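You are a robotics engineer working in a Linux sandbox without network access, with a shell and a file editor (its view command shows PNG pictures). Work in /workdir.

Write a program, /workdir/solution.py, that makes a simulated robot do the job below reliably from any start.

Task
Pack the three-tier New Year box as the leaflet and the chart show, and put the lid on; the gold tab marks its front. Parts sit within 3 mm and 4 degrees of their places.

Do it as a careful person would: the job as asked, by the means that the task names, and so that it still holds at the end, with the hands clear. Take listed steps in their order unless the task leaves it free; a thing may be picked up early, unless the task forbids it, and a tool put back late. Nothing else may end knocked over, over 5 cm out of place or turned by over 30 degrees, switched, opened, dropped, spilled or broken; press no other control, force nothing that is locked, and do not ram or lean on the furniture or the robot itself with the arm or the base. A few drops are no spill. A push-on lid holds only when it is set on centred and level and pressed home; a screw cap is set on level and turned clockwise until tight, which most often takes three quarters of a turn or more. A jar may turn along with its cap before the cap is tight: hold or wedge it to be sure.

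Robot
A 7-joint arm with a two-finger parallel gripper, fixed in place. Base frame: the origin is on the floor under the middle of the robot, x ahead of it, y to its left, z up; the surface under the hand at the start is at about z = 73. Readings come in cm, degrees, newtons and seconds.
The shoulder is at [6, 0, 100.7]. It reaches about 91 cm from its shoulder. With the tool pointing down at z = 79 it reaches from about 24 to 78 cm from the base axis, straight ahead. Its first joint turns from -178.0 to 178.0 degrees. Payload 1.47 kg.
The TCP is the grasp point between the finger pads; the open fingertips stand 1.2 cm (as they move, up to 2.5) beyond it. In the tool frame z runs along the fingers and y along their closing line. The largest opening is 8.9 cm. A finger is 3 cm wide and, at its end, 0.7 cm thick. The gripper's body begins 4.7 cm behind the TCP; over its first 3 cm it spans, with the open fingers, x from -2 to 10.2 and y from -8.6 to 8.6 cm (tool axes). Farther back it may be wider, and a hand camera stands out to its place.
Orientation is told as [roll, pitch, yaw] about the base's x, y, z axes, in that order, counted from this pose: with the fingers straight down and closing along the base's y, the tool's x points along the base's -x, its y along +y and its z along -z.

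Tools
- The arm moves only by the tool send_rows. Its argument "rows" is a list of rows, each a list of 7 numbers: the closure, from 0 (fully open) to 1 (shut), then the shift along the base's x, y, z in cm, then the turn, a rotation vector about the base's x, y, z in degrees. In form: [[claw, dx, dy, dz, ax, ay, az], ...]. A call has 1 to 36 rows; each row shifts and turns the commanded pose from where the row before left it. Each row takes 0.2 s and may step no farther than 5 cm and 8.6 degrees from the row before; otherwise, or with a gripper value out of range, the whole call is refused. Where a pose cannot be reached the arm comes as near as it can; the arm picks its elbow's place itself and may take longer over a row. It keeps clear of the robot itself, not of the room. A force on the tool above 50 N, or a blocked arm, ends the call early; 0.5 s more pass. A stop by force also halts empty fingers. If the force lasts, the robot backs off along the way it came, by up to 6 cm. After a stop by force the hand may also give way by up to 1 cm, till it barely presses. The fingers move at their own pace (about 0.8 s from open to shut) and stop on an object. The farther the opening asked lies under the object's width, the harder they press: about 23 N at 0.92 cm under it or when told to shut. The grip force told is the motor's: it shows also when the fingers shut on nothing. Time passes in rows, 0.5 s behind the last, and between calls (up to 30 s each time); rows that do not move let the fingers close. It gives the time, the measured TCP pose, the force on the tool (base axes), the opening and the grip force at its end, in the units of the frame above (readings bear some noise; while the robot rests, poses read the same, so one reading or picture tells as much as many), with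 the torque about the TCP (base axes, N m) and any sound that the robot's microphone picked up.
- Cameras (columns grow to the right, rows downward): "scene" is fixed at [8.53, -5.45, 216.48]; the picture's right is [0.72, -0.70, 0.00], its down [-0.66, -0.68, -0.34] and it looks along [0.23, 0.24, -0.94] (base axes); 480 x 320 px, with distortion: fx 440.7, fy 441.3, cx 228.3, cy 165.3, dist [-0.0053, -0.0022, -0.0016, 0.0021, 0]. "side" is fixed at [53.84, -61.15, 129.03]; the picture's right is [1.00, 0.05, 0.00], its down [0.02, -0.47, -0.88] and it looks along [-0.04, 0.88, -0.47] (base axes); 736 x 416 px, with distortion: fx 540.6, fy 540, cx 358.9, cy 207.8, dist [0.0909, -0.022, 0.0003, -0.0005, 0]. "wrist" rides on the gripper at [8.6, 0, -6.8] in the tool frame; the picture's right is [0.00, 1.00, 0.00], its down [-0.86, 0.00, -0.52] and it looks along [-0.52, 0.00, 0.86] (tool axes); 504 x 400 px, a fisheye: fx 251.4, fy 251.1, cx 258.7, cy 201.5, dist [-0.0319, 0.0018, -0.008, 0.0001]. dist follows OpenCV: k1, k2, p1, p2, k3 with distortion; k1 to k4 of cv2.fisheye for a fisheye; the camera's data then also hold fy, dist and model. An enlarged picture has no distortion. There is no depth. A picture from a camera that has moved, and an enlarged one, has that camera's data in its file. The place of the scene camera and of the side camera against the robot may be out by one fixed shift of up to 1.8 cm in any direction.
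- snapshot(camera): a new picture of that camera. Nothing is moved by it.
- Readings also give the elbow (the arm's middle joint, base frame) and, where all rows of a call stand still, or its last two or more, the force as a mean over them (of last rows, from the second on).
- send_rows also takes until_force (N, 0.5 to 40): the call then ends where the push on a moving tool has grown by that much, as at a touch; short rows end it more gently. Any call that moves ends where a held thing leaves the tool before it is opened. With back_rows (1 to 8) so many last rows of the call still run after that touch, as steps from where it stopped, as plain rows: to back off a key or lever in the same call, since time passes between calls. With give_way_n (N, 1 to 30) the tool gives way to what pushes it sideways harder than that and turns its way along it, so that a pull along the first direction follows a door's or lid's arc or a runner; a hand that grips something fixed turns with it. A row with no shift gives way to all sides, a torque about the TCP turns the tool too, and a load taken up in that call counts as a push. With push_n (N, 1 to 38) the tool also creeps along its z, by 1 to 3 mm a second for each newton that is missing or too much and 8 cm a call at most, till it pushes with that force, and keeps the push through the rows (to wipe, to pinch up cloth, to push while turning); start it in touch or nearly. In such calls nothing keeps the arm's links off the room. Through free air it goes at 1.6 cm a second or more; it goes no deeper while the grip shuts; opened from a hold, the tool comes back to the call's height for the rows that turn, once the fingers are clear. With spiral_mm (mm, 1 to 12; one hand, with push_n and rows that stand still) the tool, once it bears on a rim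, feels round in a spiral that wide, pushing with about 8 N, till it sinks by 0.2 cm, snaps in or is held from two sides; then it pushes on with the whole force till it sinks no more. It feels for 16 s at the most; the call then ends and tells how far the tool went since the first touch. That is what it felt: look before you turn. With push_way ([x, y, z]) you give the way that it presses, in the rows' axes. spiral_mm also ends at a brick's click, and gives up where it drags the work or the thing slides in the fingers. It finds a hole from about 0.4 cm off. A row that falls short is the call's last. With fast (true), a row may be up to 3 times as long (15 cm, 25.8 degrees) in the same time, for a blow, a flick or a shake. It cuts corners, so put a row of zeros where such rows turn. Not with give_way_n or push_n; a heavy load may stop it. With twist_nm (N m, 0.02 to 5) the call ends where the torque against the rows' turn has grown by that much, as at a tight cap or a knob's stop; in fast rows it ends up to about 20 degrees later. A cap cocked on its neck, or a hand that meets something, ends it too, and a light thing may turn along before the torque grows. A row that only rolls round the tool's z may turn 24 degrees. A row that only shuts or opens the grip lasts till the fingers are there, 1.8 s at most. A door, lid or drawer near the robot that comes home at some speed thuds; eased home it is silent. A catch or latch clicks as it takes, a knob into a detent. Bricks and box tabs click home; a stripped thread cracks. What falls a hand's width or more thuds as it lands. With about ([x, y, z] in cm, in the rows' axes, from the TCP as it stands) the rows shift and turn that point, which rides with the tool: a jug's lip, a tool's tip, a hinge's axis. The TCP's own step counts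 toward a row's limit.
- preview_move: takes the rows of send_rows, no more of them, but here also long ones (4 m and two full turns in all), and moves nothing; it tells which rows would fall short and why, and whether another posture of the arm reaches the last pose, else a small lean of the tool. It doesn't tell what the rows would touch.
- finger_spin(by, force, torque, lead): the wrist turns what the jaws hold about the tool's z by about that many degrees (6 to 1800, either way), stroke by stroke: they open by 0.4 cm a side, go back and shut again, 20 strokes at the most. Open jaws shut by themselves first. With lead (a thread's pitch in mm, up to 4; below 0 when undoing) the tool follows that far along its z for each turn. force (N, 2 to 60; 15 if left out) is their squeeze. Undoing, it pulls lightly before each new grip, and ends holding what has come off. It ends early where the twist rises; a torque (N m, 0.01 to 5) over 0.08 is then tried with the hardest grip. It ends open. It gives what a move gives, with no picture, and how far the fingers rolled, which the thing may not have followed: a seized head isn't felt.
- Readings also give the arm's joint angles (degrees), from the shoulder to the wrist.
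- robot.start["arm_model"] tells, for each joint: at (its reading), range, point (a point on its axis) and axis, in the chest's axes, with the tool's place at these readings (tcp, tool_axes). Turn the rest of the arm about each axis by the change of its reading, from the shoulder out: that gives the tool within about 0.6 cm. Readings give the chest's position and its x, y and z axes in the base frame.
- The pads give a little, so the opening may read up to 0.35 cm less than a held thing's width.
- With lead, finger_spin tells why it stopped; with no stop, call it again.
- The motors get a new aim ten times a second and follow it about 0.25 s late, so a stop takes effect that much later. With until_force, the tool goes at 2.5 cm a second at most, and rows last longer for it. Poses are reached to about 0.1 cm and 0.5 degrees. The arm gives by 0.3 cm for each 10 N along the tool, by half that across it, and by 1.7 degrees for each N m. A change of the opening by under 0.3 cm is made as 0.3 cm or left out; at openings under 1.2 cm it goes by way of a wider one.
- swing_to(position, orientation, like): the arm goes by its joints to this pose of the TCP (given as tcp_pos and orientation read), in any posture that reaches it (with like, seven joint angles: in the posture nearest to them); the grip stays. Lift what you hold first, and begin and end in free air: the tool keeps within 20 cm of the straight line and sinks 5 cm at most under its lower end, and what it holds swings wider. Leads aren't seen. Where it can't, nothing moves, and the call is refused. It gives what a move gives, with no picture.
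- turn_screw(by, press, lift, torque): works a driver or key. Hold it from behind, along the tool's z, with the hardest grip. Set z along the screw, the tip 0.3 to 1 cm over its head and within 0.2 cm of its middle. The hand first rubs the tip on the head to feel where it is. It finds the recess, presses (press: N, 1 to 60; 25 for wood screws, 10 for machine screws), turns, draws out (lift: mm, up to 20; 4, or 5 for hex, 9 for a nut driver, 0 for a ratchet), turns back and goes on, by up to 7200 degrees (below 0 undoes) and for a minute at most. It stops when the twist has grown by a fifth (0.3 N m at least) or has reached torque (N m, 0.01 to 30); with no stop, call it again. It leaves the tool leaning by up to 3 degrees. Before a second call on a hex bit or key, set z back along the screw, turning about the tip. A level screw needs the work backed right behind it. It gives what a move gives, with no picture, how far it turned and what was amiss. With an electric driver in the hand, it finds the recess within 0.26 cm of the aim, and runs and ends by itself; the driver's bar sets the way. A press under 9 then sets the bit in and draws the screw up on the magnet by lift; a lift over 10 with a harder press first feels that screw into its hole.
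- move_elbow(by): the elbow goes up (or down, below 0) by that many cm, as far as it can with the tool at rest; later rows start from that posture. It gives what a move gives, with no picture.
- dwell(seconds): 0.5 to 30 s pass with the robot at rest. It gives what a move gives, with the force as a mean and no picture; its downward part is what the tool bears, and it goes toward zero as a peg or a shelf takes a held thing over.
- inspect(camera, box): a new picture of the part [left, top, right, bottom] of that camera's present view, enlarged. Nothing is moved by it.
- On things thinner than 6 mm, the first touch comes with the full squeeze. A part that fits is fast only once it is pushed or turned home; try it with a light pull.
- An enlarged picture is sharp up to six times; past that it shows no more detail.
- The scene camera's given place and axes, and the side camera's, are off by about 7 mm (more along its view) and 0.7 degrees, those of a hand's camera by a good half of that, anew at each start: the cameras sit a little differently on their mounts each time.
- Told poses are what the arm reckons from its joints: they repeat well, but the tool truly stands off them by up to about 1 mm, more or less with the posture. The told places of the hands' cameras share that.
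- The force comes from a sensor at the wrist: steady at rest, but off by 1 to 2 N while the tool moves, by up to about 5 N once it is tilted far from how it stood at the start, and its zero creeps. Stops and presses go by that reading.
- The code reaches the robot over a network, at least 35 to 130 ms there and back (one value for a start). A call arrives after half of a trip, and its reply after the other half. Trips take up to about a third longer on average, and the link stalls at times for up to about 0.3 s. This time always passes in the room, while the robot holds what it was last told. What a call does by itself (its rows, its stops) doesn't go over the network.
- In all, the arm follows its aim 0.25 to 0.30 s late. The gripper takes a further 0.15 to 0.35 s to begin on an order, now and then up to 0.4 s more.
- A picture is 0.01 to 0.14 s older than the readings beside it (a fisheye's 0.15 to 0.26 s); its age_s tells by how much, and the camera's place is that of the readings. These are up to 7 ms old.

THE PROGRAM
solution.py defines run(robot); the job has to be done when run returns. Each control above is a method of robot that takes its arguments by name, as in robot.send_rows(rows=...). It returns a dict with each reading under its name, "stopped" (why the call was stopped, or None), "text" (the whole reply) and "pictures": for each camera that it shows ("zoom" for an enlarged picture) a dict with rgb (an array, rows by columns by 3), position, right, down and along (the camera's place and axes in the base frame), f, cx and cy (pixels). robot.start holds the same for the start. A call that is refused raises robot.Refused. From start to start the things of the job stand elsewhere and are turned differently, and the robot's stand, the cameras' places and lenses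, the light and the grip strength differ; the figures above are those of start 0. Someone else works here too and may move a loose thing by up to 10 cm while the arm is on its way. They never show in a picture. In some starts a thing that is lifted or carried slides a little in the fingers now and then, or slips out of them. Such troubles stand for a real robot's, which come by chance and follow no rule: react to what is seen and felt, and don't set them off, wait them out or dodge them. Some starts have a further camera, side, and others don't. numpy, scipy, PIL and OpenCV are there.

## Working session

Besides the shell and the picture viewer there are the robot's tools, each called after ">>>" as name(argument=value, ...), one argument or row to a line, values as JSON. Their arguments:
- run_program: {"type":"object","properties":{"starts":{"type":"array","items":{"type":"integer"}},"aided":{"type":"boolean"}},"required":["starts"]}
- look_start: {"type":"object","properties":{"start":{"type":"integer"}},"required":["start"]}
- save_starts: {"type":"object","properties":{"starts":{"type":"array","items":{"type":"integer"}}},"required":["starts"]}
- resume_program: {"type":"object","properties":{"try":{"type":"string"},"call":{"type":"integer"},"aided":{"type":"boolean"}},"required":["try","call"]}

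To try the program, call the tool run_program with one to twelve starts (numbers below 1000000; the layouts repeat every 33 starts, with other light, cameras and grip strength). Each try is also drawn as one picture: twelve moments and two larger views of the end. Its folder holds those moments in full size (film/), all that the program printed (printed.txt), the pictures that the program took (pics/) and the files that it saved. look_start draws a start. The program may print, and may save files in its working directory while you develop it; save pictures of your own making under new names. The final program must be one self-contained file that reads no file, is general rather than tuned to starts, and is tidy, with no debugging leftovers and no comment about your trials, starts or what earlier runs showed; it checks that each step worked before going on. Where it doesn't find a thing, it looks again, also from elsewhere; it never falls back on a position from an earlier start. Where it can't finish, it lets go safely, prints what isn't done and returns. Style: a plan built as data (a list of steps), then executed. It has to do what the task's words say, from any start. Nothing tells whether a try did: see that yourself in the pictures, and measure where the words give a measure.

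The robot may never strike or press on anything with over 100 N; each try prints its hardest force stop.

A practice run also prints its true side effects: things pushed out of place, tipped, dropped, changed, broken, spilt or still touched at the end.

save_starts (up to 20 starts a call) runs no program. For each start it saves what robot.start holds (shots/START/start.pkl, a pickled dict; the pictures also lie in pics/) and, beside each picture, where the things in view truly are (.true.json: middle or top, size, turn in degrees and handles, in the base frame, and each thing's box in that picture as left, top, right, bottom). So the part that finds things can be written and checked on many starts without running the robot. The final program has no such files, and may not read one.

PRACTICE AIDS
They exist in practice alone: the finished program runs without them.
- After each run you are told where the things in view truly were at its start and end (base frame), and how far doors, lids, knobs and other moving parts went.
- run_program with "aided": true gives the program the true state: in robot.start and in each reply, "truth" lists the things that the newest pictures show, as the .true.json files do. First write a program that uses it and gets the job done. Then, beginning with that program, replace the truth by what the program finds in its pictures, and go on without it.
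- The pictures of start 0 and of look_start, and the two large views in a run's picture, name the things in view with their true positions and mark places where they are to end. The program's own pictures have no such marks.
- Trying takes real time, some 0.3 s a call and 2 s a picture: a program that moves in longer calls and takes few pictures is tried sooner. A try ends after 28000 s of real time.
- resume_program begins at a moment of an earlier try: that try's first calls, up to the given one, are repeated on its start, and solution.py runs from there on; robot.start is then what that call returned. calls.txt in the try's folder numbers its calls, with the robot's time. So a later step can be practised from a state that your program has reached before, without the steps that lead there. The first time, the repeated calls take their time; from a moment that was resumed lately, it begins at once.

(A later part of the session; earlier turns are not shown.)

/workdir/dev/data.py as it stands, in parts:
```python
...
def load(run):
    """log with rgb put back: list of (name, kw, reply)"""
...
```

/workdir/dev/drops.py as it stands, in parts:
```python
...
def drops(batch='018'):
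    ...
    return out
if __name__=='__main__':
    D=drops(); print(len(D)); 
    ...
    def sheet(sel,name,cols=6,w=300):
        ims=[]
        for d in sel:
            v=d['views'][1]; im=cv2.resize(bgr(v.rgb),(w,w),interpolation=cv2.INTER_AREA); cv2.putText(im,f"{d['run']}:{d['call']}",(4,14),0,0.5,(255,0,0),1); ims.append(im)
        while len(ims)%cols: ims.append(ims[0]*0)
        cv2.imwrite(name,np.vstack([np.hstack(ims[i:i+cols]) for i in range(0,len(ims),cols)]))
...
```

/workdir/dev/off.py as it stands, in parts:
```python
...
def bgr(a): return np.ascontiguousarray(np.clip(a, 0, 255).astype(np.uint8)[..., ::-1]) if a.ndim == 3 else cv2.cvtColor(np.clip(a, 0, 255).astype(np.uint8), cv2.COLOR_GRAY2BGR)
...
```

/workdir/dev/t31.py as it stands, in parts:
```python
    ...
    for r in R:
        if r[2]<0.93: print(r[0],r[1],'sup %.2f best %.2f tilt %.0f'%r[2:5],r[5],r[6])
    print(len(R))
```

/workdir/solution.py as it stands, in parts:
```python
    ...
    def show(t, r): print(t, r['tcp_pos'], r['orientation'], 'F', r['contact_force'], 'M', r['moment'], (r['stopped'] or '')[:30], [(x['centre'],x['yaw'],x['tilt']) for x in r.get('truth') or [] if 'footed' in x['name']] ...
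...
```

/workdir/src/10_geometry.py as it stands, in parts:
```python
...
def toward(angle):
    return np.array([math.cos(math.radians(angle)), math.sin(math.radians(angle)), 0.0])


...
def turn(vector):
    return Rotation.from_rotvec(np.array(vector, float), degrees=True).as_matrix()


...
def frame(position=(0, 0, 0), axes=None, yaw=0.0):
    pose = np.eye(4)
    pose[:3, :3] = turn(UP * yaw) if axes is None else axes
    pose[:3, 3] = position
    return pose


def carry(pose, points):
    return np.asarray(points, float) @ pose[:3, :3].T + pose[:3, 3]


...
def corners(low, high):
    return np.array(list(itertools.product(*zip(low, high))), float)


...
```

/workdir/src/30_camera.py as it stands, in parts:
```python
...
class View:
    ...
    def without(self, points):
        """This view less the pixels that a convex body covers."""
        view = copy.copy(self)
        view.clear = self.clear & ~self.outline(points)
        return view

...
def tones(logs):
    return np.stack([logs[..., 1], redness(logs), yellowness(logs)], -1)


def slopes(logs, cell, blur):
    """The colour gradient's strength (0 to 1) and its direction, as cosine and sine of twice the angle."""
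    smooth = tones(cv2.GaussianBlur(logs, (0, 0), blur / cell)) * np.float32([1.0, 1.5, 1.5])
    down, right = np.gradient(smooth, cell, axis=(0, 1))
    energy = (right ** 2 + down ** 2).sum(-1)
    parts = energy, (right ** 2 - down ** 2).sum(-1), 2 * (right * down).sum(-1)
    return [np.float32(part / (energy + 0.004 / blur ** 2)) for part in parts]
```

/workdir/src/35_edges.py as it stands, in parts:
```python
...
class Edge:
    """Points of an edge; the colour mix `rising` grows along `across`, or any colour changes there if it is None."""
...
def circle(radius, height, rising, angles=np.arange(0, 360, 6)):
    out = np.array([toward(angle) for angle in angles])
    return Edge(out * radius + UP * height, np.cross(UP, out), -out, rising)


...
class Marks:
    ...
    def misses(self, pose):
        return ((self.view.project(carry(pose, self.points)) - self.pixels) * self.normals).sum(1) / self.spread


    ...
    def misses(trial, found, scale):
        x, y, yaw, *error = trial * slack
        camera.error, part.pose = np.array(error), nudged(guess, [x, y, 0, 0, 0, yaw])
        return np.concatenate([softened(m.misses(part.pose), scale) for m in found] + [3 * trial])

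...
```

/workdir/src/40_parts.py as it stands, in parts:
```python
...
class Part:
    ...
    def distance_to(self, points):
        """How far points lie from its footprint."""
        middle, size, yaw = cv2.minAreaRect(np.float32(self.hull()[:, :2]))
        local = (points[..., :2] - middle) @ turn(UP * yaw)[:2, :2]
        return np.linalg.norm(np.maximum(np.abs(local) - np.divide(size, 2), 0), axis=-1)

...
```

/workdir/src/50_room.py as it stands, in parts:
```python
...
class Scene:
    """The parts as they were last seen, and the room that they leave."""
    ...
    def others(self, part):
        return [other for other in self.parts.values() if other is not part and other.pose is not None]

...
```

```bash
cd /workdir && cat > src/37_search.py <<'E'
# ---------------------------------------------------------------- searching in any attitude


class Shape:
    """A convex body: points along its edges, each with the two faces that meet there, and spots of known colour.

    A spot is a point, the way it faces, and its tones against the wood's."""
    slack = 0.03

    def __init__(self, vertices, spots, spread):
        hull, rows = ConvexHull(vertices), []
        for face, other in itertools.combinations(range(len(hull.simplices)), 2):
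            ends = hull.points[np.intersect1d(hull.simplices[face], hull.simplices[other])]
            first, second = hull.equations[[face, other], :3]
            if len(ends) == 2 and first @ second < 0.999:
                length = np.linalg.norm(ends[1] - ends[0])
                count = math.ceil(length / 0.7)
                rows += [(ends[0] + (ends[1] - ends[0]) * (k + 0.5) / count, (ends[1] - ends[0]) / length, first, second)
                         for k in range(count)]
        self.points, self.along, *self.faces = np.moveaxis(np.array(rows), 1, 0)
        self.sharp = (self.faces[0] * self.faces[1]).sum(1) < 0.8
        self.spots, self.facing, self.tones = np.moveaxis(np.array(spots, float), 1, 0)
        self.spread = spread

    def shown(self, eyes):
        """Which points lie on the outline or on a sharp edge in sight, for each eye."""
        first, second = (eyes @ normals.T > (self.points * normals).sum(1) for normals in self.faces)
        return (first != second) | (self.sharp & first)

    def edges(self, eye):
        shown = self.shown(eye)
        return [Edge(self.points[shown], self.along[shown], -sum(self.faces)[shown])]


def wood_tones(views):
    """The tones of the well-lit table."""
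    seen = np.concatenate([tones(np.log(view.rgb + 10))[view.clear][::50] for view in views])
    seen = seen[(seen[:, 1] < 0.5) & (seen[:, 2] > 0.15)]
    return np.median(seen[seen[:, 0] >= np.median(seen[:, 0])], axis=0)


class Evidence:
    """The edges and tones that a view shows; the edges are blurred so as to tell of near misses."""

    def __init__(self, view, middle, wood):
        logs = np.log(view.rgb + 10)
        self.view, self.cell = view, np.linalg.norm(view.eye - middle) / view.focus[0]
        clear = ndimage.binary_erosion(view.clear)[..., None]
        self.tones = np.where(clear, tones(cv2.blur(logs, (5, 5))) - wood, 9)
        self.sharp = self.edges = np.dstack(slopes(logs, self.cell, 0.07)[1:]) * clear

    def blur(self, by):
        edges = cv2.GaussianBlur(self.sharp, (0, 0), by / self.cell) @ (1, 1j) * (1 + by / 0.15)
        self.edges = np.pad((edges / np.maximum(np.abs(edges), 1))[1:-1, 1:-1], 1)

    def scores(self, shape, poses, every):
        """How well each of many poses lays a shape on the picture, going by every so many of its points."""
        def project(points):
            return self.view.project(points @ poses[:, :3, :3].transpose(0, 2, 1) + poses[:, None, :3, 3])

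        def read(layer, pixels):
            columns, rows = np.moveaxis(pixels.round().astype(int).clip(0, np.array(layer.shape[1::-1]) - 1), -1, 0)
            return layer[rows, columns]

        eyes = np.einsum("nij,ni->nj", poses[:, :3, :3], self.view.eye - poses[:, :3, 3])
        shown, pixels = shape.shown(eyes)[:, ::every], project(shape.points[::every])
        along = (project((shape.points + 0.05 * shape.along)[::every]) - pixels) @ (1, 1j)
        edges = -(read(self.edges, pixels) * np.conj(along) / (along + 1e-9)).real
        facing = np.maximum(eyes @ shape.facing.T / np.linalg.norm(eyes, axis=1, keepdims=True), 0) + 1e-6
        like = np.exp(-(((read(self.tones, project(shape.spots)) - shape.tones) / shape.spread) ** 2).sum(-1))
        return np.average(edges, 1, shown + 1e-6) * (0.1 + 0.9 * np.average(like, 1, facing))


def jiggled(poses, shift, angle, random):
    """Poses shifted and turned at random by about so much."""
    poses = poses.copy()
    poses[:, :3, :3] = turn(random.normal(0, angle, (len(poses), 3))) @ poses[:, :3, :3]
    poses[:, :3, 3] += random.normal(0, shift, (len(poses), 3))
    return poses


def likeliest(shape, views, poses, random):
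    """Breeds many poses toward what the views show. Gives the best and its score (0 to 1)."""
    middle, wood = poses[:, :3, 3].mean(0), wood_tones(views)
    evidence = [Evidence(view, middle, wood) for view in views]
    size = np.linalg.norm(np.ptp(shape.points, axis=0)) / 2

    def rated(poses, every):
        chunks = np.array_split(poses, 1 + len(poses) // 3000)
        return np.concatenate([np.mean([one.scores(shape, chunk, every) for one in evidence], axis=0) for chunk in chunks])

    for keep, blur, every in ((5000, 0.4, 7), (2000, 0.35, 3), (800, 0.25, 2), (300, 0.18, 2), (100, 0.12, 1), (30, 0.06, 1)):
        for one in evidence:
            one.blur(blur)
        scores = rated(poses, every)
        order = np.argsort(-scores)[:keep]
        poses, scores = poses[order], scores[order]
        for boldness in (3, 1, 1, 0.5) * 5:
            trials = jiggled(poses, 0.6 * blur, 60 * boldness * blur / size, random)
            new = rated(trials, every)
            poses, scores = np.where((new > scores)[:, None, None], trials, poses), np.maximum(new, scores)
    return poses[scores.argmax()], scores.max()
E
cat > dev/t40.py <<'E'
from drops import *
import time
cv2.setNumThreads(1)
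KIND={k.__name__:k for k in (Tier,BottomTier,Lid,Rack,Tray,Cup,Divider,CrossDivider,ShortDivider)}
def scene_of(d):
    sc=Scene(); sc.parts={n:KIND[k](n,p) for n,(k,p) in d['parts'].items()}; return sc
ring=lambda r,z,step=15:[toward(a)*r+UP*z for a in range(0,360,step)]
def shape_of(d):
    if d['kind']=='Cup':
        food,wall=np.reshape(Cup.foods[d['name']],(2,3))
        spots=[(toward(a)*2.2+UP*z,toward(a)*0.5,wall) for z in (-0.4,-1.8) for a in range(0,360,45)]+[(p,-UP,wall) for p in ring(1.2,-2.6,90)]
        spots+=[(toward(a)*1.0+UP*0.5,UP+0.3*toward(a),food) for a in range(0,360,60)]
        return Shape(ring(2.3,0)+ring(2.3,-1.95)+ring(1.85,-2.65),spots,(1.0,0.35,0.45))
    k=KIND[d['kind']]
    return Shape(corners(*k.blocks[0]),[((x*k.half,0,z),(0,s,0),(-0.1,-0.03,-0.06)) for x in (-0.9,-0.3,0.3,0.9) for z in (-0.6,-3) for s in (1,-1)],(1.3,0.14,0.25))
ST={'Cup':[(0,0,0),(90,0,0),(135,0,0),(180,0,0)],'Divider':[(0,0,0),(90,0,0),(90,0,0),(90,0,0)]}
def sample(w,kind,sc,middle,reach,n,random):
    st=turn(np.array(ST['Cup' if kind=='Cup' else 'Divider'],float))
    poses=np.tile(np.eye(4),(n,1,1))
    tilt=random.normal(0,18,(n,3))*(random.random((n,1))<0.6)
    poses[:,:3,:3]=turn(tilt)@turn(UP*random.uniform(0,360,(n,1)))@st[random.integers(len(st),size=n)]
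    mid=w.points.mean(0); spots=middle+random.normal(0,reach/2,(n,3))
    top=np.max([np.where(p.distance_to(spots)<5,p.hull()[:,2].max(),TABLE+1) for p in sc.others(None)],axis=0)
    low=((w.points[::3]-mid)@poses[:,2,:3].T).min(0)
    spots[:,2]=TABLE+(top-TABLE)*random.uniform(-0.3,1,n).clip(0)-low
    poses[:,:3,3]=spots-poses[:,:3,:3]@mid
    return poses
if __name__=='__main__':
    D=[d for d in drops() if sys.argv[1] in d['kind']]; D=D[int(sys.argv[2])::2]; out=[]
    for d in D:
        if d['run']=='37' and d['call']==147: continue
        t0=time.time(); random=np.random.default_rng(1); sc=scene_of(d); w=shape_of(d); views=d['views']
        at=d['pose']; back=(d['source'][:3,3]-at[:3,3])*(1,1,0); mid=at[:3,3]+back*min(1,4/np.linalg.norm(back))
        poses=sample(w,d['kind'],sc,mid,12,200000,random)
        for p in sc.others(None):
            if isinstance(p,Cup if d['kind']=='Cup' else Divider): views=[v.without(p.hull(0.1 if 'Div' in d['kind'] else -0.3)) for v in views]
        g,score=likeliest(w,views,poses,random)
        P,sup=fit(w,d['views'],g,(0.3,0.3,0.3,4,4,4),(0.15,0.1))
        key='divider' if 'Div' in d['kind'] else d['name'].split()[0]
        T=[x for x in d['truth'] if key in x['name']]
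        c=lambda P: carry(P,KIND[d['kind']]('').hull(pose=frame()).mean(0))
        t=min(T,key=lambda x:np.linalg.norm(x['centre']-c(P)),default=None)
        print(d['run'],d['call'],'%.0fs'%(time.time()-t0),np.round(c(P),1),'tilt %.0f'%np.degrees(np.arccos(P[2,2])),'sup %.2f score %.2f'%(sup,score),t and (np.round(c(P)-t['centre'],1),t['tilt']),flush=True)
        v=d['views'][1]; im=bgr(v.rgb).copy()
        for q in v.project(carry(P,w.edges(carry(np.linalg.inv(P),v.eye))[0].points)): cv2.circle(im,tuple(np.int32(q)),1,(0,255,0),-1)
        s=150 if 'Cup' in d['kind'] else 320
        im=cv2.resize(cv2.getRectSubPix(im,(s,s),tuple(map(float,v.project(c(P))))),(200,200)); cv2.putText(im,f"{d['run']}:{d['call']}",(2,12),0,0.45,(255,0,0),1); out.append(im)
    pickle.dump(out,open(f'/tmp/t40_{sys.argv[2]}.pkl','wb'))
E
cat > dev/t40.sh <<'E'
export OMP_NUM_THREADS=1 OPENBLAS_NUM_THREADS=1; (python3 t40.py $1 0 > /tmp/a.txt 2>&1 &  python3 t40.py $1 1 > /tmp/b.txt 2>&1; wait); cat /tmp/a.txt /tmp/b.txt
python3 -c "
import pickle,cv2,numpy as np
ims=pickle.load(open('/tmp/t40_0.pkl','rb'))+pickle.load(open('/tmp/t40_1.pkl','rb'))
while len(ims)%9: ims.append(ims[0]*0)
cv2.imwrite('/workdir/view/m.png',np.vstack([np.hstack(ims[i:i+9]) for i in range(0,len(ims),9)]))"
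E
cd dev; bash t40.sh Divider | cut -c1-110; bash t40.sh Cup | cut -c1-110
```

```text
35 101 6s [30.9 54.7 75.8] tilt 123 sup 0.68 score 0.36 (array([15.4, -6.3, -0.4]), 93)
37 83 7s [51.1 22.7 73.3] tilt 89 sup 0.89 score 0.73 (array([0. , 0. , 0.1]), 90)
41 107 7s [34.6 41.9 77.9] tilt 101 sup 0.85 score 0.72 (array([-0.1, -0. ,  0.1]), 78)
41 456 6s [30.8 43.6 74.8] tilt 2 sup 0.87 score 0.46 (array([-0.1, -0. ,  0. ]), 0)
47 87 7s [46.6 28.9 73.4] tilt 95 sup 0.83 score 0.76 (array([-0. , -0.1,  0.2]), 90)
50 270 7s [53.1  5.5 79.2] tilt 11 sup 0.50 score 0.28 (array([-6.6,  0.2,  2.3]), 0)
53 112 7s [54.3  9.1 76.6] tilt 110 sup 0.77 score 0.62 (array([-0.,  0.,  0.]), 65)
53 441 7s [45.1 17.1 73.6] tilt 88 sup 0.90 score 0.52 (array([0. , 0.1, 0. ]), 90)
55 101 6s [32.6 41.6 74.1] tilt 68 sup 0.71 score 0.65 (array([-0. ,  0. ,  0.2]), 69)
55 717 7s [40.1 33.3 84.9] tilt 4 sup 0.96 score 0.55 (array([ 0. , -0.1,  0.1]), 176)
35 278 6s [37.5 54.6 77.6] tilt 90 sup 0.92 score 0.83 (array([0.1, 0.1, 0.1]), 90)
37 97 7s [46.1 29.7 77.7] tilt 99 sup 0.88 score 0.66 (array([-0. ,  0. ,  0.1]), 99)
41 280 7s [34.7 42.9 77.6] tilt 80 sup 0.92 score 0.78 (array([-0. , -0.1,  0.1]), 79)
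43 448 7s [22.4 53.8 74.2] tilt 88 sup 0.97 score 0.87 (array([0.1, 0.1, 0.1]), 90)
50 256 6s [52.3 46.4 75.9] tilt 2 sup 0.89 score 0.61 (array([0.1, 0.2, 0.3]), 0)
50 952 6s [47.8 28.1 74.9] tilt 1 sup 0.92 score 0.50 (array([0. , 0.2, 0.1]), 180)
53 257 6s [46.8 17.7 73.3] tilt 90 sup 0.81 score 0.50 (array([-0. ,  0.1,  0.1]), 90)
53 455 5s [32.9 28.3 75.7] tilt 1 sup 0.87 score 0.51 (array([0. , 0. , 0.1]), 180)
55 701 6s [10.3 55.7 76.7] tilt 0 sup 0.96 score 0.67 (array([0. , 0. , 0.1]), 0)
55 1859 7s [10.4 55.7 76.8] tilt 0 sup 0.91 score 0.65 (array([ 0.1, -0. ,  0.2]), 0)
35 441 11s [51.3 29.5 75.3] tilt 5 sup 0.59 score 0.58 None
41 163 11s [56.9 27.3 75.7] tilt 152 sup 0.82 score 0.49 (array([-0.1,  0.1,  0.1]), 150)
41 234 10s [70.8 32.5 75. ] tilt 178 sup 0.78 score 0.69 None
43 161 11s [37.3 38.5 73.8] tilt 31 sup 0.69 score 0.38 (array([ 0.5,  0.8, -3.1]), 0)
43 420 10s [42.1 33.4 82.3] tilt 25 sup 0.56 score 0.27 None
43 525 10s [61.7  5.1 76. ] tilt 2 sup 0.93 score 0.82 None
50 131 10s [49.6 -8.  75.8] tilt 3 sup 0.89 score 0.67 (array([0.2, 0.1, 0. ]), 0)
50 847 10s [43.5  5.3 75. ] tilt 8 sup 0.77 score 0.42 (array([0.2, 0.1, 0.2]), 0)
53 132 10s [ 42.2 -24.8  75.9] tilt 5 sup 0.87 score 0.77 (array([0.1, 0. , 0.1]), 0)
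53 479 10s [ 64.  -63.1  74.8] tilt 7 sup 0.82 score 0.45 None
55 136 11s [55.  21.6 75.8] tilt 0 sup 0.99 score 0.47 (array([0.1, 0.1, 0. ]), 0)
55 1389 11s [42.5 31.9 82.5] tilt 170 sup 0.58 score 0.33 None
55 1919 10s [59.   3.4 75.9] tilt 13 sup 0.74 score 0.76 None
37 116 11s [ 61.8 -22.2  75.9] tilt 5 sup 0.81 score 0.81 (array([0. , 0.1, 0.1]), 0)
37 165 10s [51.5  7.5 77.2] tilt 158 sup 0.57 score 0.45 (array([-0.1,  0.1, -0.2]), 90)
41 182 10s [31.8 28.8 75.4] tilt 90 sup 0.91 score 0.36 (array([-0. ,  0.1,  0.1]), 90)
41 710 10s [31.8 18.2 73.7] tilt 13 sup 0.79 score 0.42 None
43 219 10s [61.9  9.6 76. ] tilt 179 sup 0.76 score 0.50 (array([-0. ,  0.1,  0.2]), 180)
43 504 11s [38.4 39.8 87.6] tilt 6 sup 0.77 score 0.20 None
47 164 10s [51.2 -8.8 77.3] tilt 155 sup 0.62 score 0.48 (array([-0. , -0.2,  0.1]), 136)
50 150 10s [ 59.  -34.3  75.9] tilt 6 sup 0.89 score 0.78 (array([0.2, 0.1, 0.1]), 0)
50 970 10s [75.2  2.6 74.9] tilt 7 sup 0.86 score 0.50 None
53 413 10s [ 47.  -22.5  76.2] tilt 16 sup 0.79 score 0.66 None
53 498 10s [ 47.1 -13.6  88.3] tilt 10 sup 0.67 score 0.28 None
55 174 10s [40.1 29.8 77.1] tilt 9 sup 0.78 score 0.80 (array([0.1, 0.1, 0.2]), 0)
55 1791 10s [57.1 30.1 75.6] tilt 11 sup 0.73 score 0.65 None
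```

View /workdir/view/m.png

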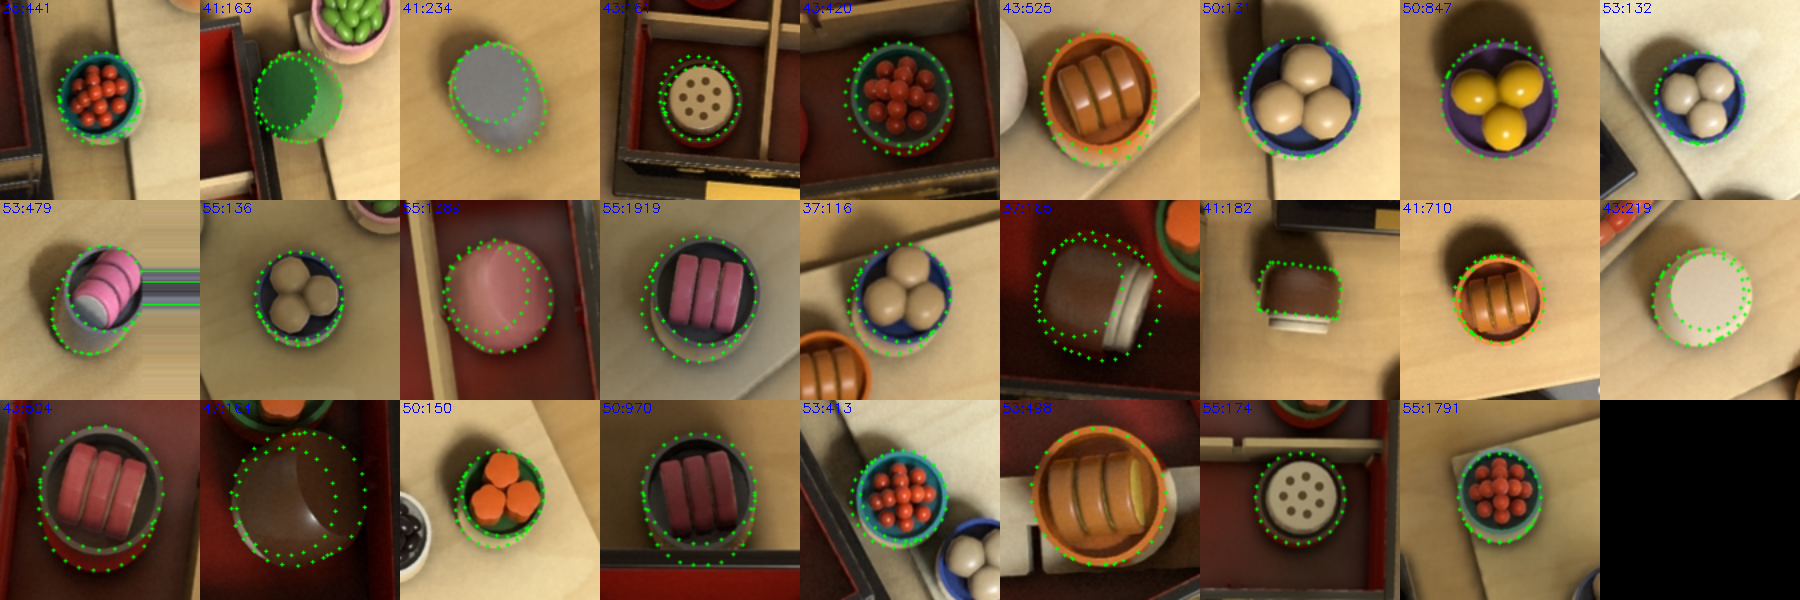

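```bash
cd /workdir; wc -l src/*.py; cat src/00_head.py src/10_geometry.py src/20_arm.py
```

```text
   31 src/00_head.py
  104 src/10_geometry.py
   89 src/20_arm.py
  174 src/30_camera.py
  130 src/35_edges.py
  102 src/37_search.py
  319 src/40_parts.py
  123 src/50_room.py
  156 src/60_hand.py
  125 src/70_finder.py
  223 src/80_packer.py
   42 src/90_plan.py
 1618 total
"""Packs the three-tier New Year box. Lengths are in cm, angles in degrees, forces in N."""
import copy
import itertools
import math
from dataclasses import dataclass

import cv2
import numpy as np
from scipy import ndimage
from scipy.optimize import least_squares, linear_sum_assignment
from scipy.spatial import ConvexHull
from scipy.spatial.transform import Rotation

TABLE = 73.0
SHOULDER = np.array([6.0, 0.0, 100.7])


class Trouble(Exception):
    """Something did not work, and may work at another go."""


class Stuck(Trouble):
    """The arm did not get to its goal."""


class NotThere(Trouble):
    """A part is not where it was last seen."""


class Dropped(NotThere):
    """The held part has left the fingers."""
# ---------------------------------------------------------------- geometry

UP = np.array([0.0, 0.0, 1.0])
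FINGERS_DOWN = np.diag([1.0, -1.0, -1.0])


def wrap(angle, period=360.0):
    return (angle + period / 2) % period - period / 2


def toward(angle):
    return np.array([math.cos(math.radians(angle)), math.sin(math.radians(angle)), 0.0])


def bearing(vector):
    return math.degrees(math.atan2(vector[1], vector[0]))


def turn(vector):
    return Rotation.from_rotvec(np.array(vector, float), degrees=True).as_matrix()


def turn_of(matrix):
    return Rotation.from_matrix(matrix).as_rotvec(degrees=True)


def frame(position=(0, 0, 0), axes=None, yaw=0.0):
    pose = np.eye(4)
    pose[:3, :3] = turn(UP * yaw) if axes is None else axes
    pose[:3, 3] = position
    return pose


def carry(pose, points):
    return np.asarray(points, float) @ pose[:3, :3].T + pose[:3, 3]


def shifted(pose, shift):
    return frame(pose[:3, 3] + shift, pose[:3, :3])


def raised(pose, height):
    return shifted(pose, UP * max(0.0, height - pose[2, 3]))


def turned(pose, yaw):
    return pose @ frame(yaw=yaw)


def nudged(pose, step):
    """The pose moved by a shift and a turn, both in its own axes."""
    return pose @ frame(step[:3], turn(step[3:]))


def yaw_of(pose):
    return bearing(pose[:3, 0])


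def tilt_of(pose):
    return math.degrees(math.acos(min(1.0, abs(pose[2, 2]))))


def apart(a, b):
    return math.hypot(a[0] - b[0], a[1] - b[1])


def angle_between(a, b):
    return float(np.linalg.norm(turn_of(a[:3, :3].T @ b[:3, :3])))


def backed(hand, by):
    """A hand pose moved level, away from its camera's side."""
    return shifted(hand, -toward(heading_and_lean(hand)[0]) * by)


def hand_at(position, heading, lean=(0, 0, 0)):
    """A hand pose: its camera stands toward heading, and lean turns it from the vertical."""
    return frame(position, turn(lean) @ turn(UP * heading) @ FINGERS_DOWN)


def lean_toward(direction, angle):
    """The lean that swings the fingertips toward a direction."""
    return toward(direction - 90) * angle


def heading_and_lean(hand):
    axis = np.cross(-UP, hand[:3, 2])
    lean = axis / max(np.linalg.norm(axis), 1e-9) * tilt_of(hand)
    return bearing(turn(-lean) @ hand[:3, 0]), lean


def corners(low, high):
    return np.array(list(itertools.product(*zip(low, high))), float)


def skin(blocks, spacing=0.6):
    """Points all over the faces of some blocks."""
    points = []
    for low, high in blocks:
        grid = np.stack(np.meshgrid(*[np.linspace(a, b, 2 + int(abs(b - a) / spacing)) for a, b in zip(low, high)]), -1)
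        outer = np.ones(grid.shape[:3], bool)
        outer[1:-1, 1:-1, 1:-1] = False
        points.append(grid[outer])
    return np.concatenate(points)
# ---------------------------------------------------------------- arm

WIDEST = 8.88
READ_AXES = np.diag([-1.0, 1.0, -1.0])


def azimuth(position):
    return bearing(np.asarray(position) - SHOULDER)


def polar(hand):
    """Azimuth, radius, height, wrist roll and lean of a hand pose, as seen from the shoulder."""
    heading, lean = heading_and_lean(hand)
    angle = azimuth(hand[:3, 3])
    return np.r_[angle, apart(hand[:3, 3], SHOULDER), hand[2, 3], wrap(angle - heading), turn(-UP * angle) @ lean]


def from_polar(state):
    angle, radius, height, roll = state[:4]
    position = SHOULDER * [1, 1, 0] + toward(angle) * radius + UP * height
    return hand_at(position, angle - roll, turn(UP * angle) @ state[4:])


class Arm:
    """Moves the hand and keeps its latest readings. Rows add to the commanded pose, which aim keeps track of."""

    def __init__(self, robot):
        self.robot = robot
        self.claw = 0.0
        self.read(robot.start)

    def read(self, reply):
        axes = Rotation.from_euler("xyz", reply["orientation"], degrees=True).as_matrix()
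        self.pose = self.aim = frame(reply["tcp_pos"], axes @ READ_AXES)
        self.gap = reply["finger_gap"]
        self.joints = reply["joint angles"]
        self.stopped = reply["stopped"]

    def follow(self, poses, rest=1, **options):
        """Goes through the poses, a row for each. Tells whether it got through unstopped."""
        rows, last = [], self.aim
        for pose in list(poses) + [poses[-1]] * rest:
            step = np.r_[pose[:3, 3] - last[:3, 3], turn_of(pose[:3, :3] @ last[:3, :3].T)]
            pieces = max(1, math.ceil(np.linalg.norm(step[:3]) / 4.9), math.ceil(np.linalg.norm(step[3:]) / 8.5))
            rows += [[self.claw] + [float(v) for v in step / pieces]] * pieces
            last = pose
        for first in range(0, len(rows), 36):
            self.read(self.robot.send_rows(rows=rows[first:first + 36], **options))
            if self.stopped:
                return False
        miss = np.linalg.inv(last) @ self.pose
        self.aim = nudged(last, 0.25 * np.r_[miss[:3, 3].clip(-0.15, 0.15), turn_of(miss[:3, :3]).clip(-0.6, 0.6)])
        return True

    def line(self, goal, pace=3.0, start=None):
        """Poses on the straight way to the goal, pace apart."""
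        start = self.pose if start is None else start
        shift, spin = goal[:3, 3] - start[:3, 3], turn_of(goal[:3, :3] @ start[:3, :3].T)
        count = max(1, math.ceil(np.linalg.norm(shift) / pace), math.ceil(np.linalg.norm(spin) / min(8.0, 5 * pace)))
        return [frame(start[:3, 3] + shift * k / count, turn(spin * k / count) @ start[:3, :3]) for k in range(1, count + 1)]

    def arc(self, goal, pace=4.0, start=None):
        """Poses on a way to the goal that keeps away from the shoulder, and the wrist off its stop."""
        start = self.pose if start is None else start
        a, b = polar(start), polar(goal)
        length = math.hypot(math.radians(b[0] - a[0]) * max(a[1], b[1]), *(b[1:3] - a[1:3]))
        spin = abs(b[0] - b[3] - a[0] + a[3]) + np.linalg.norm(b[4:] - a[4:])
        count, poses = max(1, math.ceil(length / pace), math.ceil(spin / 8.0)), []
        for share in np.arange(1, count + 1) / count:
            state, chord = a + (b - a) * share, start[:3, 3] + (goal[:3, 3] - start[:3, 3]) * share
            state[:2] = azimuth(chord), max(apart(chord, SHOULDER), min(a[1], b[1], 45.0))
            poses.append(from_polar(state))
        return poses

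    def set_opening(self, opening):
        """Sets the opening that the next rows ask for."""
        self.claw = float(np.clip(1 - opening / WIDEST, 0, 1))

    def move_fingers(self, opening):
        self.set_opening(opening)
        self.follow([self.aim], rest=0)

    def square_up(self):
        """Swings to a high pose with the elbow on top."""
        angle = azimuth(self.pose[:3, 3])
        pose = from_polar(np.r_[angle, 45, 105, 0, 0, 0, 0])
        orientation = Rotation.from_matrix(pose[:3, :3] @ READ_AXES).as_euler("xyz", degrees=True)
        self.read(self.robot.swing_to(position=pose[:3, 3].tolist(), orientation=orientation.tolist(),
                                      like=[angle, 0, 0, 105, 0, 75, 0]))
```

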